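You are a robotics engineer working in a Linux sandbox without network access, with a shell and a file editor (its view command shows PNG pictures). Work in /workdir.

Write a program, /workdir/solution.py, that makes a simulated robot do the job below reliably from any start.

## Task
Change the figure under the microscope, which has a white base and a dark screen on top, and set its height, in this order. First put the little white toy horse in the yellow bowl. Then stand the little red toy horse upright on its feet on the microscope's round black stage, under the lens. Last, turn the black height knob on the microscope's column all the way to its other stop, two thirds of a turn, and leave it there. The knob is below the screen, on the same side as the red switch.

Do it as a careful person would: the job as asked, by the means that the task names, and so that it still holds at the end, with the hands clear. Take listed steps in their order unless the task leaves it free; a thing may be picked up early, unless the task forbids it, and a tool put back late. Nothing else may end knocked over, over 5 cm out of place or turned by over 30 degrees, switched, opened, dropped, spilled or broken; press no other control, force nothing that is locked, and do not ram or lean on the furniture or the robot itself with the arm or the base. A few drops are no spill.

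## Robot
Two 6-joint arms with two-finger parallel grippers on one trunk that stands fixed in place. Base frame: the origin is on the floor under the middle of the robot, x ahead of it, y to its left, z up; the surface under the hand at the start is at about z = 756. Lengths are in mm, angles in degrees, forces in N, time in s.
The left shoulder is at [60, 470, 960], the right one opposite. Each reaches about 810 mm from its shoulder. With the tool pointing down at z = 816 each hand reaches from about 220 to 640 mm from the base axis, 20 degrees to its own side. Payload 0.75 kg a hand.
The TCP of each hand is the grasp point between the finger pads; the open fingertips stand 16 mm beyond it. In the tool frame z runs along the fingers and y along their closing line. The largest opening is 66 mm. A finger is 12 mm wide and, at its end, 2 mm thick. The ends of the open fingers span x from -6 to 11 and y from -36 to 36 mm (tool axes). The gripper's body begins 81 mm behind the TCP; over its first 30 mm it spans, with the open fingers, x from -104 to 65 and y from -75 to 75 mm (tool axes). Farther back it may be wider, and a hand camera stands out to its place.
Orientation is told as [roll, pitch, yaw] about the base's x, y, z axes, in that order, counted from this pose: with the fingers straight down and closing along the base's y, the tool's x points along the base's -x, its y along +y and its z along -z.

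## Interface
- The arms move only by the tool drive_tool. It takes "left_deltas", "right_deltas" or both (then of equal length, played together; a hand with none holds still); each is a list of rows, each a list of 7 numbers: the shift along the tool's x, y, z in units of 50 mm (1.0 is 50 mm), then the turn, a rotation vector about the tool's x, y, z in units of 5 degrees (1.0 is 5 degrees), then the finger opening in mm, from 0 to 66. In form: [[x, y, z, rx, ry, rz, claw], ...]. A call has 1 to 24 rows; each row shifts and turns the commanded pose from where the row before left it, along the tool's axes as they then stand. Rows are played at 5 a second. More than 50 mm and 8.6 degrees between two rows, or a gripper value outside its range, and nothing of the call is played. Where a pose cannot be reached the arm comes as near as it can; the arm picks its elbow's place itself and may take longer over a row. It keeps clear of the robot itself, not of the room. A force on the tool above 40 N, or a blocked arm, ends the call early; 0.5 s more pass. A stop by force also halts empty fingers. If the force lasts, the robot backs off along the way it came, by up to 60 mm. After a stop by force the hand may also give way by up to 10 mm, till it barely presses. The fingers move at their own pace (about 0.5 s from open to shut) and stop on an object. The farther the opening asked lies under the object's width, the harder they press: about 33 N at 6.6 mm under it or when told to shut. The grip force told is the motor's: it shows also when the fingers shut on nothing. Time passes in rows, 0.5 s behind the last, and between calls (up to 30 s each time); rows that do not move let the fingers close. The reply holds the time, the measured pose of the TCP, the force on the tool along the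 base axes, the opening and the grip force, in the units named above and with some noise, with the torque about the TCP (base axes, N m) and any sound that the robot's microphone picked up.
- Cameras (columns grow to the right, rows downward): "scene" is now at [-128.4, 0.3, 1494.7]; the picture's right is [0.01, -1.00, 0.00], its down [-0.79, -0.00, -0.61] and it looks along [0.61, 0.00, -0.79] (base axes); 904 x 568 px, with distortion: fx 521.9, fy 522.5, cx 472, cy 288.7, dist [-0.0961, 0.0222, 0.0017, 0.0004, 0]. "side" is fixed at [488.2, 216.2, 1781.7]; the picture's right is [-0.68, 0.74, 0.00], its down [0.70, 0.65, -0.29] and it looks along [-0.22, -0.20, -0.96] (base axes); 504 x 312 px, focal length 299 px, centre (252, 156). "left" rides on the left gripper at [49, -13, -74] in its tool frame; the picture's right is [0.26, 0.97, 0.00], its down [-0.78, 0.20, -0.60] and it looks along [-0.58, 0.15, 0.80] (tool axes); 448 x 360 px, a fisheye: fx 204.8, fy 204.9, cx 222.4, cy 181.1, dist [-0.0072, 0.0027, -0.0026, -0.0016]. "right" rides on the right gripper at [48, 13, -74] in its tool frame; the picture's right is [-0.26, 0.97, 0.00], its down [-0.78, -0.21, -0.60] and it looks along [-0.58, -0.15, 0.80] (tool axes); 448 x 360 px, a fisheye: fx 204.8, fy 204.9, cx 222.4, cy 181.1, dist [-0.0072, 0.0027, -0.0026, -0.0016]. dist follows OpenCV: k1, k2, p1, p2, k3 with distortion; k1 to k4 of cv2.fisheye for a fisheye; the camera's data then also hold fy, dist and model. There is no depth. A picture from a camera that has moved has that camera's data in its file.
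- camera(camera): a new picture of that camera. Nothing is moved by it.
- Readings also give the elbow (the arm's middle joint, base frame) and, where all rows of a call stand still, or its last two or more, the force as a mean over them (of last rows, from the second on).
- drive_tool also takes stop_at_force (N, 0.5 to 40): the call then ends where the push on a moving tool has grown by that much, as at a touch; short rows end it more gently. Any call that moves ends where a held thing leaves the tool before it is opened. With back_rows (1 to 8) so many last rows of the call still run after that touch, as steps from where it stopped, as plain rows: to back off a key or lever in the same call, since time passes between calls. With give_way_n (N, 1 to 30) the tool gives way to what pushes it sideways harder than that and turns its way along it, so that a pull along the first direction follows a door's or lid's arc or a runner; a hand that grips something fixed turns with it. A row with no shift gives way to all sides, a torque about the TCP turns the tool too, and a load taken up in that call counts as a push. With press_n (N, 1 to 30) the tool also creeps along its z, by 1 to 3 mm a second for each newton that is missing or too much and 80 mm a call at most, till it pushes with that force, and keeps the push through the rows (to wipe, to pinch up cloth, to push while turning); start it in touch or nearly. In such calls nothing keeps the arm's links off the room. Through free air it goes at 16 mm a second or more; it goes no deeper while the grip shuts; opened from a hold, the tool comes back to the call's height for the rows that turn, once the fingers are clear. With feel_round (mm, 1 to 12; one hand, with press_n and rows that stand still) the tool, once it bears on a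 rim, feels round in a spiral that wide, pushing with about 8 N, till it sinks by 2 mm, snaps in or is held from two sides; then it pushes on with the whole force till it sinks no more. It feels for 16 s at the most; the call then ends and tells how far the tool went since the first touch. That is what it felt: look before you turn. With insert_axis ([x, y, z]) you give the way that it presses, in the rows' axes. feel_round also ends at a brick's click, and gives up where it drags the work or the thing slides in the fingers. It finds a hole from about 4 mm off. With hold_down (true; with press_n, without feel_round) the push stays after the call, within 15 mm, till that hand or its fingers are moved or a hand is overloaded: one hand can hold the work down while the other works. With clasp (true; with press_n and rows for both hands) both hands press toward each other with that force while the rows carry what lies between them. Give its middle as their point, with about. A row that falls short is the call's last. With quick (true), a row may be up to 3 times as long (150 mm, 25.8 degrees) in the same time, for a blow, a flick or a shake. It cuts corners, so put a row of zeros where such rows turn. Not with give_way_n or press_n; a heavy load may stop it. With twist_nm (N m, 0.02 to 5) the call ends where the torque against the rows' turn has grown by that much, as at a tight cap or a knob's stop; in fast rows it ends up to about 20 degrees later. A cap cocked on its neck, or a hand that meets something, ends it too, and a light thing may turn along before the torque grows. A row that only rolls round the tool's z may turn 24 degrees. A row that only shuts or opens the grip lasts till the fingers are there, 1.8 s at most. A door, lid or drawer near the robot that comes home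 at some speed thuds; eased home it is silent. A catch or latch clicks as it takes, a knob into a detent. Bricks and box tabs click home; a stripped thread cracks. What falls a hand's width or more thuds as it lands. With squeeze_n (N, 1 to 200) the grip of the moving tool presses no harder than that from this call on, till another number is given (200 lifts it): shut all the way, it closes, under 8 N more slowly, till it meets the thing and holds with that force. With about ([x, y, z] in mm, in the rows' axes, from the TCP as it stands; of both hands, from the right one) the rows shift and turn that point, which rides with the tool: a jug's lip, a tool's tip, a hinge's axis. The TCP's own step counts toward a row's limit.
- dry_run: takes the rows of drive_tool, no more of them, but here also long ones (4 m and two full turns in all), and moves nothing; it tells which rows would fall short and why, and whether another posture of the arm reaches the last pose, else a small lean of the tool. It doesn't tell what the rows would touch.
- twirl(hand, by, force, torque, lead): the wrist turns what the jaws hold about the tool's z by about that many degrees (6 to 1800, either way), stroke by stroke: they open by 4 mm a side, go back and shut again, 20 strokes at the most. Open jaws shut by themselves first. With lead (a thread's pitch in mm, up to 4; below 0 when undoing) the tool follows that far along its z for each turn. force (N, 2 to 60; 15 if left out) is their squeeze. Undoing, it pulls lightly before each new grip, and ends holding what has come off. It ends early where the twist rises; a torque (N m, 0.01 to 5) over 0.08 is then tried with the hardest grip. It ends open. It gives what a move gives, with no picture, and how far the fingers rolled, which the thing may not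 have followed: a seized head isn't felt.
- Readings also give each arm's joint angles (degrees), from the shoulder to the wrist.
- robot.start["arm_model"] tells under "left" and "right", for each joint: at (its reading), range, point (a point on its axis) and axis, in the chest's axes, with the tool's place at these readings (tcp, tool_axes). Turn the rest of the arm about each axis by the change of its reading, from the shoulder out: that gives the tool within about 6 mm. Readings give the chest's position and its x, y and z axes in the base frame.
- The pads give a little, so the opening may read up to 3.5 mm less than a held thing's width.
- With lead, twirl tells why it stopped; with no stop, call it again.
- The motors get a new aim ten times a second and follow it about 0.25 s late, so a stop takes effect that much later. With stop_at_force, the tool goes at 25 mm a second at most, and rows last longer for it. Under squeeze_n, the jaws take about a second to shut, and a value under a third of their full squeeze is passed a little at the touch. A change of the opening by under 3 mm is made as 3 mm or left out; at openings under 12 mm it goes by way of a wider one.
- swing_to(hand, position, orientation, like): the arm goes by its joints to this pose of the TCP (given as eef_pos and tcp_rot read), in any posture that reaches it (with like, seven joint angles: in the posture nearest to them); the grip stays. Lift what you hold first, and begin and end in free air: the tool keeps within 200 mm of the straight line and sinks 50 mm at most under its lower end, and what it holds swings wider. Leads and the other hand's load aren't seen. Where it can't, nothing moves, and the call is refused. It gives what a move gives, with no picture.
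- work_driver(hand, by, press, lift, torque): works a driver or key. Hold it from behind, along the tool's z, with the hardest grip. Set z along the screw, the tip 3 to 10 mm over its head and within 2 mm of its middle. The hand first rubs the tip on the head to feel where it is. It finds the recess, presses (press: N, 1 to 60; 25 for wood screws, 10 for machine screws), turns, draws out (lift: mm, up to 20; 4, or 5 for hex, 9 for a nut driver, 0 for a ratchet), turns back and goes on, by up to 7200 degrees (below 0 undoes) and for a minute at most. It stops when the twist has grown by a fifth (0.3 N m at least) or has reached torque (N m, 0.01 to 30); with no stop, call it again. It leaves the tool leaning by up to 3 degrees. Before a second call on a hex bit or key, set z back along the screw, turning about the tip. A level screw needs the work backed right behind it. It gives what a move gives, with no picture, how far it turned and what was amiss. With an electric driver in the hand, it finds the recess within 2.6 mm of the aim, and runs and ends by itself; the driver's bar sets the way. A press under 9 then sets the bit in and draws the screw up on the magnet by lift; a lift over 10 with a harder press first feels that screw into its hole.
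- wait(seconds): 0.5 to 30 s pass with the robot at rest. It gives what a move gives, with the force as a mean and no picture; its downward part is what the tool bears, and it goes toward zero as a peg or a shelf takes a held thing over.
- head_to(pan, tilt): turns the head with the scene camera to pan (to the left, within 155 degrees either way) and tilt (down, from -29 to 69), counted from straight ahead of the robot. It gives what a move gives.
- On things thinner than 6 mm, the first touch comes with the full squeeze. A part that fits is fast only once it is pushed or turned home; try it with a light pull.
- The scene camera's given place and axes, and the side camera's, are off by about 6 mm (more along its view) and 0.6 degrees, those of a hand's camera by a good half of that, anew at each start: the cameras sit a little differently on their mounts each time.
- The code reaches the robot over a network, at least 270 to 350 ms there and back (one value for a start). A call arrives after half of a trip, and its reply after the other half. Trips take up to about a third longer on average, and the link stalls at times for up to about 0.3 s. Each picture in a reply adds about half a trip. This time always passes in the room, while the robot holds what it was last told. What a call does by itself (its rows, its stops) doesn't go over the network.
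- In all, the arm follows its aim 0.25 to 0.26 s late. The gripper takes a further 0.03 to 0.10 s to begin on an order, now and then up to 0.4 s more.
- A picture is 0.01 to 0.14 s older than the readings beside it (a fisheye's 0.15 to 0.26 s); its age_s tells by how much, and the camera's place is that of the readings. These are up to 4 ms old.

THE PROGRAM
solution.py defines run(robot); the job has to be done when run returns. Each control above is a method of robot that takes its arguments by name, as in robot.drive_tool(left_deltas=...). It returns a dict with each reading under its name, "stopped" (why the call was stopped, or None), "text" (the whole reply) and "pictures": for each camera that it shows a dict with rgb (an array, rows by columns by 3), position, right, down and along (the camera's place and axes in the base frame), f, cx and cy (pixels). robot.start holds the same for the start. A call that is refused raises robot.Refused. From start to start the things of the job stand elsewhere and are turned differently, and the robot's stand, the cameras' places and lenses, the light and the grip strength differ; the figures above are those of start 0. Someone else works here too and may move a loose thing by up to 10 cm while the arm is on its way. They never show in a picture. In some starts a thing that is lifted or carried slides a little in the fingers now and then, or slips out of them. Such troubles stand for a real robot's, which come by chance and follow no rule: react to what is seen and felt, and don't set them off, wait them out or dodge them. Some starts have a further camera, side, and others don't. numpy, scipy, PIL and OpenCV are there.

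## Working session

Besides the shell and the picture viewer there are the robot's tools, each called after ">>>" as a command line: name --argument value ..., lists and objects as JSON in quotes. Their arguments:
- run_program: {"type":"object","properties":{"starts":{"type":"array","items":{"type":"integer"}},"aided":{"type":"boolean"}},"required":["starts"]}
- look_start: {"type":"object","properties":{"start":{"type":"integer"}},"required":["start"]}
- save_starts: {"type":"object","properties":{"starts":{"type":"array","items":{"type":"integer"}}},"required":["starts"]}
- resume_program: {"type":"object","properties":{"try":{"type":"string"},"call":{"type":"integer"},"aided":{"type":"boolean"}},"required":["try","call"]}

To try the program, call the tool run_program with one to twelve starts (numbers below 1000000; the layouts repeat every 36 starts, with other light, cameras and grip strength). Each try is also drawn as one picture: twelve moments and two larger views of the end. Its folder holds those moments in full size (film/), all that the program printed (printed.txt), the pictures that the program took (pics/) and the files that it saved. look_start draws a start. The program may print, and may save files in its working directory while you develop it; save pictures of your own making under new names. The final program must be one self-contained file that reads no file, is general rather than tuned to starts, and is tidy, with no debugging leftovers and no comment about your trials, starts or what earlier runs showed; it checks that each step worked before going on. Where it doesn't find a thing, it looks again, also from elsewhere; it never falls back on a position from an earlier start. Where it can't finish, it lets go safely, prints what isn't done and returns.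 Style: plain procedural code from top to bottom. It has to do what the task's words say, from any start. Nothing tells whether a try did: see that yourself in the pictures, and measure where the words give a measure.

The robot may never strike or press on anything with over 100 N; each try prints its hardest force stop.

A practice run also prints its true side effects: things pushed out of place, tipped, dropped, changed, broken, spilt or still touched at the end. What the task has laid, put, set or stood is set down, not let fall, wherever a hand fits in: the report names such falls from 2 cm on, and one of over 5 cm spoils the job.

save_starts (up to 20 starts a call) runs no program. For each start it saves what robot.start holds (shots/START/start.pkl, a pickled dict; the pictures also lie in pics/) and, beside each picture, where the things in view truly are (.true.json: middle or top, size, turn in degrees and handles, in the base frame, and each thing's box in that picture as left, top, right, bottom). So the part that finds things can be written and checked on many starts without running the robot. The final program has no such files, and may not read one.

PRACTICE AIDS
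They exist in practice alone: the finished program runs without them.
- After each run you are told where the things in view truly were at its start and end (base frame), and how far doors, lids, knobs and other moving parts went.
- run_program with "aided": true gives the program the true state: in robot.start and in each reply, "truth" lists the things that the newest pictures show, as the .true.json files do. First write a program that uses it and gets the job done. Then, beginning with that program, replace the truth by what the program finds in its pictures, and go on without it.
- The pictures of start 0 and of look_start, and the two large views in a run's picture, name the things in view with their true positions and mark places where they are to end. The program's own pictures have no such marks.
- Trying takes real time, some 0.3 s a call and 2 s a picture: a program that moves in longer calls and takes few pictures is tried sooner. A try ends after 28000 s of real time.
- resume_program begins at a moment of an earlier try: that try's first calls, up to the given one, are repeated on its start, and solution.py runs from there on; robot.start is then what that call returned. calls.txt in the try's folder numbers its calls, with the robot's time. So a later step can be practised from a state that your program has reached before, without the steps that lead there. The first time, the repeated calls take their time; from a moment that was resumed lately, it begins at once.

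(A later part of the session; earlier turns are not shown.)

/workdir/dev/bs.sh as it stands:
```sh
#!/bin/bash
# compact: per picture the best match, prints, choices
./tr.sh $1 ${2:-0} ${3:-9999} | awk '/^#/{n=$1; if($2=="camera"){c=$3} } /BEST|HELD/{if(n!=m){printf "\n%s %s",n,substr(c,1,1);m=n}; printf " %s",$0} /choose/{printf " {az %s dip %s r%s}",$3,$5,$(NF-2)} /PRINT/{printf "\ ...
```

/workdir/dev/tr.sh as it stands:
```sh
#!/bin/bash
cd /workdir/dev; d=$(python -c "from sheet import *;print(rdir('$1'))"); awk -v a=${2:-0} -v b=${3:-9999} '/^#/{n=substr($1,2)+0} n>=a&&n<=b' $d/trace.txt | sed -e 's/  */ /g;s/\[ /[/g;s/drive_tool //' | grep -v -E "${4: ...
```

>>> run_program --starts '[14400,14401,14402,14403,14404,14405,14406,14407,14408,14409,14410,14411]'

```text
start 14400: the program ran to its end; ended at 289 s after 107 calls; force stops 0; side effects: none; picture: runs/025_start14400/film.png
truly, at the start (base frame, mm): toy horse middle [491.0, -22.0, 795.0], turned 90.0 degrees; trinket bowl middle [477.0, 324.0, 782.0], turned -43.0 degrees; toy horse middle [347.0, -273.0, 779.0], turned 11.0 degrees; coin microscope stage top [491.0, -27.0, 772.0], turned -120.0 degrees; coin microscope focus dial middle [522.0, -83.0, 908.0], turned to 0.0 degrees (shut 0.0, open 240.0); coin microscope middle [512.0, -40.0, 901.0], turned -120.0 degrees; coin microscope lamp switch middle [430.0, -59.0, 777.0], turned to -0.0 degrees (shut 0.0, open 40.0); coin microscope plug middle [605.0, 110.0, 777.0], turned 89.0 degrees; coin microscope cord middle [648.0, 35.0, 770.0]; model lorry middle [670.0, 200.0, 776.0], turned 110.0 degrees; desk lamp arm middle [646.0, -134.0, 1292.0], turned to 0.1 degrees (shut -15.0, open 35.0)
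truly, at the end (base frame, mm): toy horse middle [474.0, 339.0, 786.0], turned 100.0 degrees; trinket bowl middle [477.0, 324.0, 782.0], turned -44.0 degrees; toy horse middle [487.0, -31.0, 795.0], turned -87.0 degrees; coin microscope stage top [491.0, -27.0, 772.0], turned -120.0 degrees
truly, parts that move: coin microscope focus dial turns from 0 (shut) to 240 (open) degrees: 0 at the start, 0 to 240 on the way, 240 at the end; coin microscope lamp switch turns from 0 (shut) to 40 (open) degrees: -0 at the start, -0 to -0 on the way, -0 at the end; desk lamp arm turns from -15 (shut) to 35 (open) degrees: 0.1 at the start, 0.1 to 0.1 on the way, 0.1 at the end; calculator point key slides from 0 (shut) to 2 (open) mm: -0 at the start, -0 to -0 on the way, -0 at the end; calculator zero key slides from 0 (shut) to 2 (open) mm: -0 at the start, -0 to -0 on the way, -0 at the end; calculator equals key slides from 0 (shut) to 2 (open) mm: -0 at the start, -0 to -0 on the way, -0 at the end; calculator plus key slides from 0 (shut) to 2 (open) mm: -0 at the start, -0 to -0 on the way, -0 at the end; calculator two key slides from 0 (shut) to 2 (open) mm: -0 at the start, -0 to -0 on the way, -0 at the end
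Done: the white horse is in the bowl, the red one on the stage, the knob at its other stop.

start 14401: the program ran to its end; ended at 449 s after 156 calls; force stops 0; side effects: none; picture: runs/025_start14401/film.png
truly, at the start (base frame, mm): toy horse middle [441.0, -72.0, 795.0], turned 90.0 degrees; trinket bowl middle [361.0, 217.0, 782.0], turned 0.0 degrees; toy horse middle [466.0, -240.0, 779.0], turned -62.0 degrees; coin microscope stage top [441.0, -77.0, 772.0], turned -120.0 degrees; coin microscope focus dial middle [472.0, -133.0, 908.0], turned to 0.0 degrees (shut 0.0, open 240.0); coin microscope middle [462.0, -90.0, 901.0], turned -120.0 degrees; coin microscope lamp switch middle [380.0, -109.0, 777.0], turned to -0.0 degrees (shut 0.0, open 40.0); coin microscope plug middle [555.0, 60.0, 777.0], turned 89.0 degrees; desk lamp arm middle [596.0, -184.0, 1292.0], turned to 0.1 degrees (shut -15.0, open 35.0); coin microscope cord middle [598.0, -15.0, 770.0]; model lorry middle [620.0, 150.0, 776.0], turned 110.0 degrees; calculator point key middle [702.0, 56.0, 771.0], slid to -0.0 (shut 0.0, open 2.0); calculator equals key middle [702.0, 34.0, 771.0], slid to -0.0 (shut 0.0, open 2.0); ink pad middle [670.0, -79.0, 764.0], turned 91.0 degrees
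truly, at the end (base frame, mm): toy horse middle [369.0, 227.0, 786.0], turned 51.0 degrees; trinket bowl middle [361.0, 217.0, 782.0], turned 0.0 degrees; toy horse middle [446.0, -78.0, 795.0], turned -1.0 degrees; coin microscope stage top [442.0, -78.0, 772.0], turned -119.0 degrees; coin microscope focus dial middle [474.0, -134.0, 908.0], turned to 240.0 degrees (shut 0.0, open 240.0)
truly, parts that move: coin microscope focus dial turns from 0 (shut) to 240 (open) degrees: 0 at the start, 0 to 240 on the way, 240 at the end; coin microscope lamp switch turns from 0 (shut) to 40 (open) degrees: -0 at the start, -0 to -0 on the way, -0 at the end; desk lamp arm turns from -15 (shut) to 35 (open) degrees: 0.1 at the start, 0.1 to 0.1 on the way, 0.1 at the end; calculator point key slides from 0 (shut) to 2 (open) mm: -0 at the start, -0 to -0 on the way, -0 at the end; calculator equals key slides from 0 (shut) to 2 (open) mm: -0 at the start, -0 to -0 on the way, -0 at the end; calculator zero key slides from 0 (shut) to 2 (open) mm: -0 at the start, -0 to -0 on the way, -0 at the end; calculator minus key slides from 0 (shut) to 2 (open) mm: -0 at the start, -0 to -0 on the way, -0 at the end; calculator three key slides from 0 (shut) to 2 (open) mm: -0 at the start, -0 to -0 on the way, -0 at the end
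Trouble: the horse has swung in the fingers
Trouble: the hand cannot get to the stage with this grip
Done: the white horse is in the bowl, the red one on the stage, the knob at its other stop.

start 14402: the program ran to its end; ended at 298 s after 112 calls; force stops 0; side effects: none; picture: runs/025_start14402/film.png
truly, at the start (base frame, mm): toy horse middle [491.0, -22.0, 795.0], turned 90.0 degrees; trinket bowl middle [455.0, 268.0, 782.0], turned -34.0 degrees; toy horse middle [393.0, -300.0, 779.0], turned 56.0 degrees; coin microscope stage top [491.0, -27.0, 772.0], turned -120.0 degrees; coin microscope focus dial middle [522.0, -83.0, 908.0], turned to 0.0 degrees (shut 0.0, open 240.0); coin microscope middle [512.0, -40.0, 901.0], turned -120.0 degrees; coin microscope lamp switch middle [430.0, -59.0, 777.0], turned to -0.0 degrees (shut 0.0, open 40.0); coin microscope plug middle [605.0, 110.0, 777.0], turned 89.0 degrees
truly, at the end (base frame, mm): toy horse middle [455.0, 280.0, 786.0], turned 71.0 degrees; trinket bowl middle [455.0, 268.0, 782.0], turned -34.0 degrees; toy horse middle [495.0, -24.0, 795.0], turned 13.0 degrees; coin microscope stage top [491.0, -28.0, 772.0], turned -119.0 degrees; coin microscope focus dial middle [523.0, -84.0, 908.0], turned to 240.0 degrees (shut 0.0, open 240.0)
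truly, parts that move: coin microscope focus dial turns from 0 (shut) to 240 (open) degrees: 0 at the start, 0 to 240 on the way, 240 at the end; coin microscope lamp switch turns from 0 (shut) to 40 (open) degrees: -0 at the start, -0 to -0 on the way, -0 at the end; calculator zero key slides from 0 (shut) to 2 (open) mm: -0 at the start, -0 to -0 on the way, -0 at the end; calculator point key slides from 0 (shut) to 2 (open) mm: -0 at the start, -0 to -0 on the way, -0 at the end; calculator one key slides from 0 (shut) to 2 (open) mm: -0 at the start, -0 to -0 on the way, -0 at the end; calculator two key slides from 0 (shut) to 2 (open) mm: -0 at the start, -0 to -0 on the way, -0 at the end; calculator three key slides from 0 (shut) to 2 (open) mm: -0 at the start, -0 to -0 on the way, -0 at the end; calculator plus key slides from 0 (shut) to 2 (open) mm: -0 at the start, -0 to -0 on the way, -0 at the end
Done: the white horse is in the bowl, the red one on the stage, the knob at its other stop.

start 14403: the program ran to its end; ended at 271 s after 97 calls; force stops 0; side effects: none; picture: runs/025_start14403/film.png
truly, at the start (base frame, mm): toy horse middle [491.0, -22.0, 795.0], turned 90.0 degrees; trinket bowl middle [468.0, 282.0, 782.0], turned -51.0 degrees; toy horse middle [379.0, -269.0, 779.0], turned 152.0 degrees; coin microscope stage top [491.0, -27.0, 772.0], turned -120.0 degrees; coin microscope focus dial middle [522.0, -83.0, 908.0], turned to 0.0 degrees (shut 0.0, open 240.0); coin microscope middle [512.0, -40.0, 901.0], turned -120.0 degrees; coin microscope lamp switch middle [430.0, -59.0, 777.0], turned to -0.0 degrees (shut 0.0, open 40.0); desk lamp arm middle [646.0, -134.0, 1292.0], turned to 0.1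 degrees (shut -15.0, open 35.0); coin microscope plug middle [605.0, 110.0, 777.0], turned 89.0 degrees; coin microscope cord middle [648.0, 35.0, 770.0]
truly, at the end (base frame, mm): toy horse middle [469.0, 298.0, 786.0], turned 88.0 degrees; trinket bowl middle [469.0, 283.0, 782.0], turned -52.0 degrees; toy horse middle [487.0, -28.0, 795.0], turned -165.0 degrees; coin microscope stage top [491.0, -28.0, 772.0], turned -119.0 degrees; coin microscope focus dial middle [523.0, -84.0, 908.0], turned to 240.0 degrees (shut 0.0, open 240.0)
truly, parts that move: coin microscope focus dial turns from 0 (shut) to 240 (open) degrees: 0 at the start, 0 to 240 on the way, 240 at the end; coin microscope lamp switch turns from 0 (shut) to 40 (open) degrees: -0 at the start, -0 to -0 on the way, -0 at the end; desk lamp arm turns from -15 (shut) to 35 (open) degrees: 0.1 at the start, 0.1 to 0.1 on the way, 0.1 at the end; calculator point key slides from 0 (shut) to 2 (open) mm: -0 at the start, -0 to -0 on the way, -0 at the end; calculator equals key slides from 0 (shut) to 2 (open) mm: -0 at the start, -0 to -0 on the way, -0 at the end; calculator zero key slides from 0 (shut) to 2 (open) mm: -0 at the start, -0 to -0 on the way, -0 at the end; calculator plus key slides from 0 (shut) to 2 (open) mm: -0 at the start, -0 to -0 on the way, -0 at the end; calculator two key slides from 0 (shut) to 2 (open) mm: -0 at the start, -0 to -0 on the way, -0 at the end
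Done: the white horse is in the bowl, the red one on the stage, the knob at its other stop.

start 14404: the program ran to its end; ended at 300 s after 104 calls; force stops 0; side effects: none; picture: runs/025_start14404/film.png
truly, at the start (base frame, mm): toy horse middle [391.0, -22.0, 795.0], turned 90.0 degrees; trinket bowl middle [307.0, 212.0, 782.0], turned -114.0 degrees; toy horse middle [421.0, -386.0, 779.0], turned 29.0 degrees; coin microscope stage top [391.0, -27.0, 772.0], turned -120.0 degrees; coin microscope focus dial middle [422.0, -83.0, 908.0], turned to 0.0 degrees (shut 0.0, open 240.0); coin microscope middle [412.0, -40.0, 901.0], turned -120.0 degrees; coin microscope lamp switch middle [330.0, -59.0, 777.0], turned to -0.0 degrees (shut 0.0, open 40.0); desk lamp arm middle [546.0, -134.0, 1292.0], turned to 0.1 degrees (shut -15.0, open 35.0); coin microscope plug middle [505.0, 110.0, 777.0], turned 89.0 degrees; coin microscope cord middle [548.0, 35.0, 770.0]; rubber stamp middle [620.0, -150.0, 795.0], turned 100.0 degrees; model lorry middle [570.0, 200.0, 776.0], turned 110.0 degrees
truly, at the end (base frame, mm): toy horse middle [311.0, 226.0, 786.0], turned 76.0 degrees; trinket bowl middle [307.0, 212.0, 782.0], turned -114.0 degrees; toy horse middle [396.0, -27.0, 795.0], turned -1.0 degrees; coin microscope stage top [391.0, -29.0, 772.0], turned -119.0 degrees; coin microscope focus dial middle [423.0, -84.0, 908.0], turned to 240.0 degrees (shut 0.0, open 240.0); desk lamp middle [555.0, -450.0, 1041.0], turned 90.0 degrees
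truly, parts that move: coin microscope focus dial turns from 0 (shut) to 240 (open) degrees: 0 at the start, 0 to 240 on the way, 240 at the end; coin microscope lamp switch turns from 0 (shut) to 40 (open) degrees: -0 at the start, -0 to -0 on the way, -0 at the end; desk lamp arm turns from -15 (shut) to 35 (open) degrees: 0.1 at the start, 0.1 to 0.1 on the way, 0.1 at the end; calculator plus key slides from 0 (shut) to 2 (open) mm: -0 at the start, -0 to -0 on the way, -0 at the end; calculator equals key slides from 0 (shut) to 2 (open) mm: -0 at the start, -0 to -0 on the way, -0 at the end; calculator point key slides from 0 (shut) to 2 (open) mm: -0 at the start, -0 to -0 on the way, -0 at the end; calculator zero key slides from 0 (shut) to 2 (open) mm: -0 at the start, -0 to -0 on the way, -0 at the end; calculator minus key slides from 0 (shut) to 2 (open) mm: -0 at the start, -0 to -0 on the way, -0 at the end
Done: the white horse is in the bowl, the red one on the stage, the knob at its other stop.

start 14405: the program ran to its end; ended at 301 s after 106 calls; force stops 0; side effects: none; picture: runs/025_start14405/film.png
truly, at the start (base frame, mm): toy horse middle [441.0, -22.0, 795.0], turned 90.0 degrees; trinket bowl middle [379.0, 192.0, 782.0], turned -38.0 degrees; toy horse middle [313.0, -202.0, 779.0], turned -120.0 degrees; coin microscope stage top [441.0, -27.0, 772.0], turned -120.0 degrees; coin microscope focus dial middle [472.0, -83.0, 908.0], turned to 0.0 degrees (shut 0.0, open 240.0); coin microscope middle [462.0, -40.0, 901.0], turned -120.0 degrees; coin microscope lamp switch middle [380.0, -59.0, 777.0], turned to -0.0 degrees (shut 0.0, open 40.0); coin microscope plug middle [555.0, 110.0, 777.0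], turned 89.0 degrees; desk lamp arm middle [596.0, -134.0, 1292.0], turned to 0.1 degrees (shut -15.0, open 35.0); coin microscope cord middle [598.0, 35.0, 770.0]; model lorry middle [620.0, 200.0, 776.0], turned 110.0 degrees; desk lamp middle [605.0, -450.0, 1041.0], turned 90.0 degrees; rubber stamp middle [670.0, -150.0, 795.0], turned 100.0 degrees; desk lamp switch middle [642.0, -420.0, 783.0], turned to -0.0 degrees (shut 0.0, open 40.0)
truly, at the end (base frame, mm): toy horse middle [382.0, 205.0, 786.0], turned 73.0 degrees; trinket bowl middle [379.0, 192.0, 782.0], turned -38.0 degrees; toy horse middle [437.0, -27.0, 795.0], turned 178.0 degrees; coin microscope stage top [441.0, -27.0, 772.0], turned -120.0 degrees; coin microscope focus dial middle [473.0, -84.0, 908.0], turned to 240.0 degrees (shut 0.0, open 240.0)
truly, parts that move: coin microscope focus dial turns from 0 (shut) to 240 (open) degrees: 0 at the start, 0 to 240 on the way, 240 at the end; coin microscope lamp switch turns from 0 (shut) to 40 (open) degrees: -0 at the start, -0 to -0 on the way, -0 at the end; desk lamp arm turns from -15 (shut) to 35 (open) degrees: 0.1 at the start, 0.1 to 0.1 on the way, 0.1 at the end; desk lamp switch turns from 0 (shut) to 40 (open) degrees: -0 at the start, -0 to -0 on the way, -0 at the end; calculator plus key slides from 0 (shut) to 2 (open) mm: -0 at the start, -0 to -0 on the way, -0 at the end; calculator equals key slides from 0 (shut) to 2 (open) mm: -0 at the start, -0 to -0 on the way, -0 at the end; calculator point key slides from 0 (shut) to 2 (open) mm: -0 at the start, -0 to -0 on the way, -0 at the end; calculator zero key slides from 0 (shut) to 2 (open) mm: -0 at the start, -0 to -0 on the way, -0 at the end
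Done: the white horse is in the bowl, the red one on the stage, the knob at its other stop.

start 14406: the program ran to its end; ended at 287 s after 104 calls; force stops 0; side effects: none; picture: runs/025_start14406/film.png
truly, at the start (base frame, mm): toy horse middle [441.0, -22.0, 795.0], turned 90.0 degrees; trinket bowl middle [458.0, 249.0, 782.0], turned 162.0 degrees; toy horse middle [401.0, -264.0, 779.0], turned -152.0 degrees; coin microscope stage top [441.0, -27.0, 772.0], turned -120.0 degrees; coin microscope focus dial middle [472.0, -83.0, 908.0], turned to 0.0 degrees (shut 0.0, open 240.0); coin microscope middle [462.0, -39.0, 901.0], turned -120.0 degrees; coin microscope lamp switch middle [380.0, -58.0, 777.0], turned to -0.0 degrees (shut 0.0, open 40.0); desk lamp arm middle [596.0, -134.0, 1292.0], turned to 0.1 degrees (shut -15.0, open 35.0); coin microscope plug middle [555.0, 110.0, 777.0], turned 89.0 degrees; coin microscope cord middle [598.0, 35.0, 770.0]
truly, at the end (base frame, mm): toy horse middle [454.0, 261.0, 786.0], turned 103.0 degrees; trinket bowl middle [458.0, 249.0, 782.0], turned 162.0 degrees; toy horse middle [436.0, -30.0, 795.0], turned -164.0 degrees; coin microscope stage top [441.0, -28.0, 772.0], turned -120.0 degrees; coin microscope focus dial middle [473.0, -84.0, 908.0], turned to 240.0 degrees (shut 0.0, open 240.0)
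truly, parts that move: coin microscope focus dial turns from 0 (shut) to 240 (open) degrees: 0 at the start, 0 to 240 on the way, 240 at the end; coin microscope lamp switch turns from 0 (shut) to 40 (open) degrees: -0 at the start, -0 to -0 on the way, -0 at the end; desk lamp arm turns from -15 (shut) to 35 (open) degrees: 0.1 at the start, 0.1 to 0.1 on the way, 0.1 at the end; calculator point key slides from 0 (shut) to 2 (open) mm: -0 at the start, -0 to -0 on the way, -0 at the end; calculator equals key slides from 0 (shut) to 2 (open) mm: -0 at the start, -0 to -0 on the way, -0 at the end; calculator zero key slides from 0 (shut) to 2 (open) mm: -0 at the start, -0 to -0 on the way, -0 at the end; calculator plus key slides from 0 (shut) to 2 (open) mm: -0 at the start, -0 to -0 on the way, -0 at the end; calculator two key slides from 0 (shut) to 2 (open) mm: -0 at the start, -0 to -0 on the way, -0 at the end
Done: the white horse is in the bowl, the red one on the stage, the knob at its other stop.

start 14407: the program ran to its end; ended at 305 s after 106 calls; force stops 0; side effects: none; picture: runs/025_start14407/film.png
truly, at the start (base frame, mm): toy horse middle [441.0, -72.0, 795.0], turned 90.0 degrees; trinket bowl middle [424.0, 136.0, 782.0], turned -124.0 degrees; toy horse middle [352.0, -376.0, 779.0], turned 119.0 degrees; coin microscope stage top [441.0, -77.0, 772.0], turned -120.0 degrees; coin microscope focus dial middle [472.0, -133.0, 908.0], turned to 0.0 degrees (shut 0.0, open 240.0); coin microscope middle [462.0, -90.0, 901.0], turned -120.0 degrees; coin microscope lamp switch middle [380.0, -109.0, 777.0], turned to -0.0 degrees (shut 0.0, open 40.0); coin microscope plug middle [555.0, 60.0, 777.0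], turned 89.0 degrees; desk lamp arm middle [596.0, -184.0, 1292.0], turned to 0.1 degrees (shut -15.0, open 35.0); coin microscope cord middle [598.0, -15.0, 770.0]; model lorry middle [620.0, 150.0, 776.0], turned 110.0 degrees; ink pad middle [670.0, -79.0, 764.0], turned 91.0 degrees; rubber stamp middle [670.0, -200.0, 795.0], turned 100.0 degrees
truly, at the end (base frame, mm): toy horse middle [426.0, 148.0, 786.0], turned 107.0 degrees; trinket bowl middle [424.0, 136.0, 782.0], turned -125.0 degrees; toy horse middle [447.0, -78.0, 795.0], turned 1.0 degrees; coin microscope stage top [442.0, -78.0, 772.0], turned -119.0 degrees; coin microscope focus dial middle [474.0, -134.0, 908.0], turned to 240.0 degrees (shut 0.0, open 240.0)
truly, parts that move: coin microscope focus dial turns from 0 (shut) to 240 (open) degrees: 0 at the start, 0 to 240 on the way, 240 at the end; coin microscope lamp switch turns from 0 (shut) to 40 (open) degrees: -0 at the start, -0 to -0 on the way, -0 at the end; desk lamp arm turns from -15 (shut) to 35 (open) degrees: 0.1 at the start, 0.1 to 0.1 on the way, 0.1 at the end; calculator point key slides from 0 (shut) to 2 (open) mm: -0 at the start, -0 to -0 on the way, -0 at the end; calculator zero key slides from 0 (shut) to 2 (open) mm: -0 at the start, -0 to -0 on the way, -0 at the end; calculator equals key slides from 0 (shut) to 2 (open) mm: -0 at the start, -0 to -0 on the way, -0 at the end; calculator plus key slides from 0 (shut) to 2 (open) mm: -0 at the start, -0 to -0 on the way, -0 at the end; calculator two key slides from 0 (shut) to 2 (open) mm: -0 at the start, -0 to -0 on the way, -0 at the end
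Done: the white horse is in the bowl, the red one on the stage, the knob at its other stop.

start 14408: the program ran to its end; ended at 362 s after 121 calls; force stops 0; side effects: none; picture: runs/025_start14408/film.png
truly, at the start (base frame, mm): toy horse middle [441.0, -22.0, 795.0], turned 90.0 degrees; trinket bowl middle [343.0, 255.0, 782.0], turned -47.0 degrees; toy horse middle [367.0, -225.0, 779.0], turned -134.0 degrees; coin microscope stage top [441.0, -27.0, 772.0], turned -120.0 degrees; coin microscope focus dial middle [472.0, -83.0, 908.0], turned to 0.0 degrees (shut 0.0, open 240.0); coin microscope middle [462.0, -40.0, 901.0], turned -120.0 degrees; coin microscope lamp switch middle [380.0, -59.0, 777.0], turned to -0.0 degrees (shut 0.0, open 40.0); desk lamp arm middle [596.0, -134.0, 1292.0], turned to 0.1 degrees (shut -15.0, open 35.0); coin microscope plug middle [555.0, 110.0, 777.0], turned 89.0 degrees; coin microscope cord middle [598.0, 35.0, 770.0]
truly, at the end (base frame, mm): toy horse middle [354.0, 264.0, 786.0], turned 54.0 degrees; trinket bowl middle [343.0, 255.0, 782.0], turned -48.0 degrees; toy horse middle [439.0, -28.0, 795.0], turned -165.0 degrees; coin microscope stage top [442.0, -29.0, 772.0], turned -119.0 degrees; coin microscope focus dial middle [474.0, -85.0, 908.0], turned to 240.0 degrees (shut 0.0, open 240.0)
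truly, parts that move: coin microscope focus dial turns from 0 (shut) to 240 (open) degrees: 0 at the start, 0 to 240 on the way, 240 at the end; coin microscope lamp switch turns from 0 (shut) to 40 (open) degrees: -0 at the start, -0 to -0 on the way, -0 at the end; desk lamp arm turns from -15 (shut) to 35 (open) degrees: 0.1 at the start, 0.1 to 0.1 on the way, 0.1 at the end; calculator point key slides from 0 (shut) to 2 (open) mm: -0 at the start, -0 to -0 on the way, -0 at the end; calculator zero key slides from 0 (shut) to 2 (open) mm: -0 at the start, -0 to -0 on the way, -0 at the end; calculator equals key slides from 0 (shut) to 2 (open) mm: -0 at the start, -0 to -0 on the way, -0 at the end; calculator plus key slides from 0 (shut) to 2 (open) mm: -0 at the start, -0 to -0 on the way, -0 at the end; calculator two key slides from 0 (shut) to 2 (open) mm: -0 at the start, -0 to -0 on the way, -0 at the end
Trouble: the white horse is not where it was expected
Done: the white horse is in the bowl, the red one on the stage, the knob at its other stop.

start 14409: the program ran to its end; ended at 292 s after 106 calls; force stops 0; side effects: none; picture: runs/025_start14409/film.png
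truly, at the start (base frame, mm): toy horse middle [441.0, -72.0, 795.0], turned 90.0 degrees; trinket bowl middle [353.0, 128.0, 782.0], turned 91.0 degrees; toy horse middle [380.0, -340.0, 779.0], turned -55.0 degrees; coin microscope stage top [441.0, -77.0, 772.0], turned -120.0 degrees; coin microscope focus dial middle [472.0, -133.0, 908.0], turned to 0.0 degrees (shut 0.0, open 240.0); coin microscope middle [462.0, -90.0, 901.0], turned -120.0 degrees; coin microscope lamp switch middle [380.0, -109.0, 777.0], turned to -0.0 degrees (shut 0.0, open 40.0); desk lamp arm middle [596.0, -184.0, 1292.0], turned to 0.1 degrees (shut -15.0, open 35.0); coin microscope plug middle [555.0, 60.0, 777.0], turned 89.0 degrees; desk lamp middle [605.0, -500.0, 1041.0], turned 90.0 degrees; desk lamp switch middle [642.0, -470.0, 783.0], turned to -0.0 degrees (shut 0.0, open 40.0); rubber stamp middle [670.0, -200.0, 795.0], turned 100.0 degrees; coin microscope cord middle [598.0, -15.0, 770.0]
truly, at the end (base frame, mm): toy horse middle [356.0, 138.0, 786.0], turned 56.0 degrees; trinket bowl middle [353.0, 128.0, 782.0], turned 91.0 degrees; toy horse middle [432.0, -78.0, 795.0], turned -174.0 degrees; coin microscope stage top [441.0, -77.0, 772.0], turned -120.0 degrees; coin microscope focus dial middle [472.0, -133.0, 908.0], turned to 240.0 degrees (shut 0.0, open 240.0)
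truly, parts that move: coin microscope focus dial turns from 0 (shut) to 240 (open) degrees: 0 at the start, 0 to 240 on the way, 240 at the end; coin microscope lamp switch turns from 0 (shut) to 40 (open) degrees: -0 at the start, -0 to -0 on the way, -0 at the end; desk lamp arm turns from -15 (shut) to 35 (open) degrees: 0.1 at the start, 0.1 to 0.1 on the way, 0.1 at the end; desk lamp switch turns from 0 (shut) to 40 (open) degrees: -0 at the start, -0 to -0 on the way, -0 at the end; calculator point key slides from 0 (shut) to 2 (open) mm: -0 at the start, -0 to -0 on the way, -0 at the end; calculator zero key slides from 0 (shut) to 2 (open) mm: -0 at the start, -0 to -0 on the way, -0 at the end; calculator equals key slides from 0 (shut) to 2 (open) mm: -0 at the start, -0 to -0 on the way, -0 at the end; calculator plus key slides from 0 (shut) to 2 (open) mm: -0 at the start, -0 to -0 on the way, -0 at the end
Done: the white horse is in the bowl, the red one on the stage, the knob at its other stop.

start 14410: the program ran to its end; ended at 311 s after 108 calls; force stops 0; side effects: none; picture: runs/025_start14410/film.png
truly, at the start (base frame, mm): toy horse middle [491.0, -72.0, 795.0], turned 90.0 degrees; trinket bowl middle [415.0, 194.0, 782.0], turned -33.0 degrees; toy horse middle [385.0, -344.0, 779.0], turned -167.0 degrees; coin microscope stage top [491.0, -77.0, 772.0], turned -120.0 degrees; coin microscope focus dial middle [522.0, -133.0, 908.0], turned to 0.0 degrees (shut 0.0, open 240.0); coin microscope middle [512.0, -90.0, 901.0], turned -120.0 degrees; coin microscope lamp switch middle [430.0, -109.0, 777.0], turned to -0.0 degrees (shut 0.0, open 40.0); coin microscope plug middle [605.0, 60.0, 777.0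], turned 89.0 degrees; desk lamp arm middle [646.0, -184.0, 1292.0], turned to 0.1 degrees (shut -15.0, open 35.0); coin microscope cord middle [648.0, -15.0, 770.0]; model lorry middle [670.0, 150.0, 776.0], turned 110.0 degrees
truly, at the end (base frame, mm): toy horse middle [420.0, 208.0, 786.0], turned 65.0 degrees; trinket bowl middle [415.0, 194.0, 782.0], turned -34.0 degrees; toy horse middle [485.0, -80.0, 795.0], turned -164.0 degrees; coin microscope stage top [491.0, -78.0, 772.0], turned -120.0 degrees; coin microscope focus dial middle [523.0, -134.0, 908.0], turned to 240.0 degrees (shut 0.0, open 240.0)
truly, parts that move: coin microscope focus dial turns from 0 (shut) to 240 (open) degrees: 0 at the start, 0 to 240 on the way, 240 at the end; coin microscope lamp switch turns from 0 (shut) to 40 (open) degrees: -0 at the start, -0 to -0 on the way, -0 at the end; desk lamp arm turns from -15 (shut) to 35 (open) degrees: 0.1 at the start, 0.1 to 0.1 on the way, 0.1 at the end; calculator zero key slides from 0 (shut) to 2 (open) mm: -0 at the start, -0 to -0 on the way, -0 at the end; calculator point key slides from 0 (shut) to 2 (open) mm: -0 at the start, -0 to -0 on the way, -0 at the end; calculator equals key slides from 0 (shut) to 2 (open) mm: -0 at the start, -0 to -0 on the way, -0 at the end; calculator plus key slides from 0 (shut) to 2 (open) mm: -0 at the start, -0 to -0 on the way, -0 at the end; calculator one key slides from 0 (shut) to 2 (open) mm: -0 at the start, -0 to -0 on the way, -0 at the end
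Done: the white horse is in the bowl, the red one on the stage, the knob at its other stop.

start 14411: the program ran to its end; ended at 265 s after 98 calls; force stops 0; side effects: none; picture: runs/025_start14411/film.png
truly, at the start (base frame, mm): toy horse middle [441.0, 28.0, 795.0], turned 90.0 degrees; trinket bowl middle [349.0, 306.0, 782.0], turned -104.0 degrees; toy horse middle [442.0, -199.0, 779.0], turned 124.0 degrees; coin microscope stage top [441.0, 23.0, 772.0], turned -120.0 degrees; coin microscope focus dial middle [472.0, -33.0, 908.0], turned to 0.0 degrees (shut 0.0, open 240.0); coin microscope middle [462.0, 11.0, 901.0], turned -120.0 degrees; coin microscope lamp switch middle [380.0, -8.0, 777.0], turned to -0.0 degrees (shut 0.0, open 40.0); coin microscope plug middle [555.0, 160.0, 777.0], turned 89.0 degrees; desk lamp arm middle [596.0, -84.0, 1292.0], turned to 0.1 degrees (shut -15.0, open 35.0); coin microscope cord middle [598.0, 85.0, 770.0]; model lorry middle [620.0, 250.0, 776.0], turned 110.0 degrees; rubber stamp middle [670.0, -100.0, 795.0], turned 100.0 degrees; calculator equals key middle [702.0, 134.0, 771.0], slid to -0.0 (shut 0.0, open 2.0); calculator plus key middle [702.0, 112.0, 771.0], slid to -0.0 (shut 0.0, open 2.0); calculator point key middle [702.0, 156.0, 771.0], slid to -0.0 (shut 0.0, open 2.0); calculator zero key middle [702.0, 178.0, 771.0], slid to -0.0 (shut 0.0, open 2.0)
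truly, at the end (base frame, mm): toy horse middle [359.0, 319.0, 786.0], turned 56.0 degrees; trinket bowl middle [349.0, 306.0, 782.0], turned -104.0 degrees; toy horse middle [437.0, 20.0, 795.0], turned -162.0 degrees; coin microscope stage top [442.0, 22.0, 772.0], turned -119.0 degrees; coin microscope focus dial middle [474.0, -34.0, 908.0], turned to 240.0 degrees (shut 0.0, open 240.0)
truly, parts that move: coin microscope focus dial turns from 0 (shut) to 240 (open) degrees: 0 at the start, 0 to 240 on the way, 240 at the end; coin microscope lamp switch turns from 0 (shut) to 40 (open) degrees: -0 at the start, -0 to -0 on the way, -0 at the end; desk lamp arm turns from -15 (shut) to 35 (open) degrees: 0.1 at the start, 0.1 to 0.1 on the way, 0.1 at the end; calculator equals key slides from 0 (shut) to 2 (open) mm: -0 at the start, -0 to -0 on the way, -0 at the end; calculator plus key slides from 0 (shut) to 2 (open) mm: -0 at the start, -0 to -0 on the way, -0 at the end; calculator point key slides from 0 (shut) to 2 (open) mm: -0 at the start, -0 to -0 on the way, -0 at the end; calculator zero key slides from 0 (shut) to 2 (open) mm: -0 at the start, -0 to -0 on the way, -0 at the end; calculator one key slides from 0 (shut) to 2 (open) mm: -0 at the start, -0 to -0 on the way, -0 at the end
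Done: the white horse is in the bowl, the red one on the stage, the knob at its other stop.
```

```bash
cd /workdir/dev; ./bs.sh 25_14401 40 200; ./bs.sh 25_14408 0 45; cat multi.py v1.py
```

```text
#48 s [472 -237 778] y-61 t0 0.75 {az 20 dip 35 r[58]}
#51 r [474 -235 778] y-61 t0 0.97 [474 -234 778] y-61 t0 0.97 {az -267 dip 32 r[16]}
#54 r [471 -232 778] y-63 t0 0.88
#63 r H[470 -283 835] y-84 t1 T [3.7 0.3 9. ]  {az -16 dip 27 r[11]}
#69 r H[369 -55 821] y169 t26 T [2.9 0.1 7.5] 
#69 Trouble: the horse has swung in the fingers
#77 r H[359 -54 826] y168 t29 T [3.7 -0.3 6.6]  {az -51 dip 34 r[18]}
#88 Trouble: the hand cannot get to the stage with this grip
#96 s [375 -279 778] y127 t0 0.81 {az 60 dip 35 r[48]}
#99 r [376 -278 778] y122 t0 0.93 [376 -278 778] y122 t0 0.94 {az -238 dip 32 r[16]}
#101 r [373 -277 778] y124 t0 0.77
#112 r H[401 -322 833] y122 t2 T [5.7 0. 7.2]  {az -1 dip 29 r[7.6]}
#118 r H[378 -75 816] y-1 t4 T [6.4 -0. 5.9] 
#121 r H[425 -70 804] y-2 t5 T [6.4 0.1 5.9] 
#123 r H[445 -72 801] y-2 t5 T [6.2 0.1 6.2] 
#125 r H[449 -74 795] y-2 t3 T [6.4 0.1 5.7] 
#131 r [440 -73 794] y176 t0 0.87
#156 Done: the white horse is in the bowl, the red one on the stage, the kn

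#6 s [379 -231 778] y-133 t0 0.83
#7 s [453 -27 794] y92 t0 0.85 {az -20 dip 35 r[55]}
#10 l [452 -26 794] y92 t0 0.63 [470 -30 780] y80 t94 0.71 {az -100 dip 25 r[4.9]}
#16 l [465 -30 780] y81 t95 0.45
#16 Trouble: the white horse is not where it was expected
#28 s [453 -27 794] y92 t0 0.85 {az -20 dip 35 r[55]}
#31 l [452 -26 794] y93 t0 0.77 [452 -26 794] y92 t0 0.76 {az -74 dip 28 r[10]}
#35 l [452 -26 794] y90 t0 0.76
# python multi.py "12_3:84 12_4:90" crop  -> sheet of the best fit of the last kind per picture
from dv import *
import dv
crop=int(sys.argv[2]) if len(sys.argv)>2 else None
ims=[];lab=[];C={}
for tok in sys.argv[1].split():
    run,ns=tok.split(':')
    if run not in C:
        L=load(run); C[run]=({c['n']:(t,k,c) for t,r in L[1:] for k,c in r.get('pictures',{}).items()},pickle.load(open(rdir(run)+'/fits.pkl','rb')))
    P,F=C[run]
    for n in map(int,ns.split(',')):
        t,k,c=P[n]; v=make_view(c); fs=[f for f in F if f['n']==n and f['names'][0]]
        if not fs: ims.append(c['rgb'][::-1,::-1] if k in('left','right') else c['rgb']); lab.append(f'{run}:{n}'); continue
        last=fs[-1]['names'][0]; f=max([f for f in fs if f['names'][0]==last],key=lambda f:f['support'][0]); v.free=np.unpackbits(f['free'])[:v.free.size].reshape(v.free.shape).astype(np.float32)
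        m=len(f['names']); ims.append(drawv(v,[getattr(dv,x) for x in f['names']][::-1],list(f['poses'][:m])[::-1],3 if crop else 2,crop)); lab.append(f"{run}:{n} {int(100*f['support'][0])}")
n=len(ims); cols=6 if n>15 else 5 if n>8 else 4 if n>6 else 3 if n>4 else n; w=min(1600//cols,520)
sheet(ims,cols,(w,w if crop else int(w*.8)),labels=lab)
from dv import *
# raw pictures; scene cropped round the microscope
ims=[];lab=[]
for tok in sys.argv[1].split():
    run,ns=tok.split(':')
    for n in map(int,ns.split(',')):
        job,v,_=moment(run,n); im=v.picture['rgb']
        if len(sys.argv)>2: im=np.repeat(np.uint8(np.clip(128+400*tint(v,sys.argv[2]),0,255))[...,None],3,2)
        if v.arm: im=im[::-1,::-1]
        else: im=cv2.getRectSubPix(im,(250,200),tuple(map(float,pixels(v,apply(inv(v.pose),job.scope[:3,3]+(0,float(__import__('os').environ.get('DY',100)),0))))))
        ims.append(im); lab.append(f'{run}:{n}')
sheet(ims,min(4,len(ims)),(400,320),labels=lab)
```

```bash
cd /workdir/dev; ./tr.sh 25_14408 9 30 | cut -c1-150; python multi.py "25_14408:10,14,16,31" 130
```

```text
#9 travel<peer_at<locate_horse<put_wh 16 t 33.1 [385.9, -7.0, 884.0] q [68 33 93 102 -38 -73] F [1 3 -2] Mz 0.03 gap 65.9 0.0 
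 miss [0.9 0.7 -0.1] [-15 -4 -5 39 10 -33] sag [4 -128 -28 -1 -16 1] slack [22 106 40 23 26 23]
#10 camera left peer_at<locate_horse
 fit take_bearings<take_bearings MICROSCOPE 90 [-0.3 0.9 -2.1 0.5 -2.1 -1.7]
 fit align<best_match WHITE_HORSE 62 [-0.8 0.2 0. 0. 0. 0.3 0. -0. -0.1 0.1 -0.1 -0.1]
 fit align<best_match WHITE_HORSE 55 [-0.9 0.2 0. 0. 0. 0.8 0. -0. -0. 0.1 -0.1 -0.1]
 BEST [452.5 -26.9 794.6] yaw 92 tilt 0 0.63
 fit align<best_match WHITE_HORSE 62 [0. 0.2 0. 0. 0. 1.6 0. -0. -0. 0.1 -0.1 -0.1]
 fit align<best_match WHITE_HORSE 57 [-0. 0.3 0. 0. 0. 2.3 0. -0. -0. 0.1 -0.1 -0.1]
 fit align<best_match WHITE_HORSE 70 [1. 1. 0.1 0.3 -0.8 5.3 0. 0. -0. 0.1 -0.1 -0. ]
 fit align<best_match WHITE_HORSE 71 [1. 1. 0.2 0.1 -0.6 5.1 0. 0. -0. 0.1 -0.1 -0. ]
 fit align<best_match WHITE_HORSE 58 [0.5 0.4 0.1 1.1 -1.4 -1.8 0. 0. -0.1 0.1 -0.1 -0. ]
 fit align<best_match WHITE_HORSE 55 [1. -0.9 0. -0.1 -0.1 -2.3 0. 0. -0. 0.1 -0.1 -0.1]
 fit align<best_match WHITE_HORSE 57 [-0. 0.3 0. 0. 0. 2.3 0. -0. -0. 0.1 -0.1 -0.1]
 fit align<best_match WHITE_HORSE 62 [0. 0.2 0. 0. 0. 1.6 0. -0. -0. 0.1 -0.1 -0.1]
 fit align<best_match WHITE_HORSE 71 [1. 1. 0.2 0. -0.7 5. 0. 0. -0. 0.1 -0.1 -0. ]
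 fit align<best_match WHITE_HORSE 70 [1. 1.1 0.2 0.1 -0.6 5.3 0. 0. -0. 0.1 -0.1 -0. ]
 fit align<best_match WHITE_HORSE 62 [0.6 -0.2 0.2 2. -1.7 -3.3 0. 0. -0.1 0.1 -0.1 -0. ]
 fit align<best_match WHITE_HORSE 60 [0.5 0.4 0.1 1. -1.6 -1.7 0. 0. -0.1 0.1 -0.1 -0. ]
 BEST [470.6 -30.6 780.4] yaw 80 tilt 94 0.71
 fit align<locate_horse WHITE_HORSE 84 [0.8 -0.2 0. 0. 0. 0.2 0. 0. 0. 0. 0. 0. ]
 fit align<locate_horse WHITE_HORSE 74 [-3.2 2.3 -0.2 -1.5 0.9 6.5 0. 0. 0. 0. 0. 0. ]
#11 camera scene glance_at_bowl<put_white_in_bowl
 fit align<find_bowl BOWL 84 [-1.1 -0.7 0. 0. 0. 0. 0. 0. 0. 0. 0. 0. ]
 choose az -100 dip 25 way [0.2 1. 0.2] q [29. 55. 73. -100. -60. 59.] room [4.9] 0.8 s
 route room [44 63 55 46 32 41 49 44 56 50 47 35 26 29 21] zmax 888.0 1.5 s
#12 travel<pick_up<put_white_in_bowl 24 t 53.1 [501.1, 99.7, 870.1] q [40 34 112 2 -40 95] F [-7 5 7] Mz -0.13 gap 65.9 0.0 
#13 travel<pick_up<put_white_in_bowl 15 t 56.9 [487.8, 56.0, 849.3] q [34 42 102 -45 -45 71] F [-4 3 0] Mz 0.07 gap 65.9 0.1 
 miss [0.1 0.9 0.2] [-12 -14 11 -31 8 18] sag [8 -121 -31 0 -18 0] slack [18 113 43 21 28 24]
#14 camera left travel<pick_up
 fit take_bearings<take_bearings MICROSCOPE 83 [0.6 0.2 -0.3 -0.6 0.8 1.7]
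 route room [38 32 28 28 34 24 16] zmax 857.0 0.0 s
#15 travel<pick_up<put_white_in_bowl 16 t 61.9 [477.9, 47.2, 804.8] q [29 55 75 -100 -59 59] F [-5 4 0] Mz -0.05 gap 65.9 0.0 
 miss [-1.2 0.6 -3.6] [3 26 2 -30 5 -8] sag [7 -134 -32 1 -19 1] slack [19 100 44 20 29 23]
#16 camera left pick_up<put_white_in_bowl
 fit take_bearings<take_bearings MICROSCOPE 89 [0.1 -0. -0.1 -0.2 -0.8 0.8]
 fit align<best_match WHITE_HORSE 44 [-5.6 0.5 0.4 1.6 -0.1 0.5 -0. 0. -0.1 -0.1 0. 0.1]
 fit align<best_match WHITE_HORSE 40 [2.1 -0.8 0.5 3. 2.6 -0.9 -0. 0. -0. -0. -0. -0. ]
 BEST [465. -30.1 780.9] yaw 81 tilt 95 0.45
PRINT Trouble: the white horse is not where it was expected
#17 set_fingers<back_out 2 t 65.0 [477.9, 47.2, 804.8] q [29 55 75 -100 -59 59] F [-5 3 0] Mz -0.03 gap 65.9 0.1 {'left_mean force': [-5.1, 3.53, 0.0]
#18 glide<withdraw<back_out 5 t 66.9 [476.2, 48.0, 803.5] q [29 55 75 -101 -59 59] F [0 0 -2] Mz 0.03 gap 65.9 0.0 
 miss [-1.7 0.8 -5.4] [2 49 -9 -41 -7 -1] sag [6 -159 -29 3 -18 1] slack [19 125 47 17 28 23]
#19 glide<withdraw<back_out 5 t 68.7 [476.7, 48.1, 807.1] q [29 54 76 -101 -59 59] F [-7 4 0] Mz 0.02 gap 65.9 0.1 
 miss [-1.2 0.9 -1.7] [1 -6 31 -22 12 -8] sag [6 -156 -40 4 -20 1] slack [20 122 36 19 25 24]
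#20 glide<withdraw<back_out 6 t 70.8 [478.7, 56.4, 809.4] q [28 54 76 -101 -60 59] F [12 -5 -6] Mz 0.06 gap 65.9 0.1 
 miss [-0.6 -0.2 -1.9] [4 31 -31 -28 -18 25] sag [4 -171 -29 5 -17 0] slack [21 137 47 17 22 25]
 route room [23 33 60 83 105 95 72 76 97 88 113 109 124 131 131] zmax 1110.0 0.8 s
#21 travel<park<back_out 24 t 77.5 [332.8, 371.8, 995.7] q [28 -41 158 -82 12 40] F [2 0 -3] Mz 0.05 gap 65.9 0.1 
#22 travel<park<back_out 24 t 83.1 [231.1, 477.1, 1071.8] q [-3 -34 118 0 98 -4] F [-2 -2 7] Mz 0.0 gap 65.9 0.1 
#23 travel<park<back_out 3 t 84.5 [231.3, 478.8, 1071.1] q [-3 -34 118 0 98 -4] F [5 0 -1] Mz 0.03 gap 65.9 0.1 
 miss [-1.5 -0.9 0.9] [22 -70 28 2 -20 6] sag [-1 -136 -39 5 -13 0] slack [27 172 38 17 18 25]
#24 set_fingers<back_out 2 t 85.8 [249.9, -477.5, 1078.6] q [-3 -32 116 1 96 -3] F [2 -1 -3] Mz -0.04 gap 65.9 0.1 {'left_mean force': [5.3, 1.14, -0.
#26 camera scene survey
 fit find_microscope<survey MICROSCOPE 89 [-3. 0.2 3. -0.2 -0. 0.3]
 fit align<find_bowl BOWL 85 [-1. 0.7 0. 0. 0. 0. 0. 0. 0. 0. 0. 0. ]
#27 camera scene glance_at_bowl<put_white_in_bowl
 fit align<find_bowl BOWL 85 [-0.1 -0. 0. 0. 0. 0. 0. 0. 0. 0. 0. 0. ]
#28 camera scene locate_horse<put_white_in_bowl
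 fit align<best_match WHITE_HORSE 85 [0.5 -0.6 0. 0. 0. 1.7 0. 0. 0. 0. 0. 0. ]
 fit align<best_match WHITE_HORSE 70 [0.4 -0.5 0. 0. 0. 0.5 0. 0. 0. 0. 0. 0. ]
 fit align<best_match WHITE_HORSE 72 [0.2 -0.7 0. 0.4 0.5 -0.1 0. 0. 0. 0. 0. 0. ]
 fit align<best_match WHITE_HORSE 67 [-0.2 -0.6 -0. 1.2 0.7 -0.2 0. 0. 0. 0. 0. 0. ]
 fit align<best_match WHITE_HORSE 70 [0.1 1.4 0. -1.6 0.4 7.9 0. 0. 0. 0. 0. 0. ]
 fit align<best_match WHITE_HORSE 61 [0.3 0.9 0. -1.6 0.4 5.9 0. 0. 0. 0. 0. 0. ]
 fit align<best_match WHITE_HORSE 70 [0.4 -0.5 0. 0. 0. 0.5 0. 0. 0. 0. 0. 0. ]
 fit align<best_match WHITE_HORSE 85 [0.5 -0.6 0. 0. 0. 1.7 0. 0. 0. 0. 0. 0. ]
 fit align<best_match WHITE_HORSE 67 [-0.2 -0.6 -0. 1.2 0.7 -0.2 0. 0. 0. 0. 0. 0. ]
 fit align<best_match WHITE_HORSE 72 [0.2 -0.7 0. 0.4 0.4 -0.2 0. 0. 0. 0. 0. 0. ]
 fit align<best_match WHITE_HORSE 61 [0.3 0.9 0. -1.6 0.4 5.9 0. 0. 0. 0. 0. 0. ]
 fit align<best_match WHITE_HORSE 70 [0.1 1.4 0. -1.6 0.4 7.8 0. 0. 0. 0. 0. 0. ]
 BEST [453.4 -27.1 794.6] yaw 92 tilt 0 0.85
 choose az -20 dip 35 way [0. 0. 0.] q [68. 33. 93. 102. -38. -73.] room [55.2] 0.4 s
 route room [128 147 144 157 157 137 122 116 113 99 83 70 61 56 54] zmax 1081.0 0.9 s
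#29 travel<peer_at<locate_horse<put_wh 24 t 101.5 [370.4, 93.8, 931.1] q [45 9 123 110 15 -64] F [-7 10 3] Mz 0.03 gap 65.9 0.1 
#30 travel<peer_at<locate_horse<put_wh 14 t 105.2 [377.3, 0.0, 871.3] q [68 33 96 103 -36 -74] F [3 -9 -6] Mz 0.03 gap 65.9 0.0 
 miss [-2.5 0.3 -5.5] [25 47 7 34 -15 -18] sag [-9 -160 -42 3 -10 1] slack [20 149 40 19 15 24]
```

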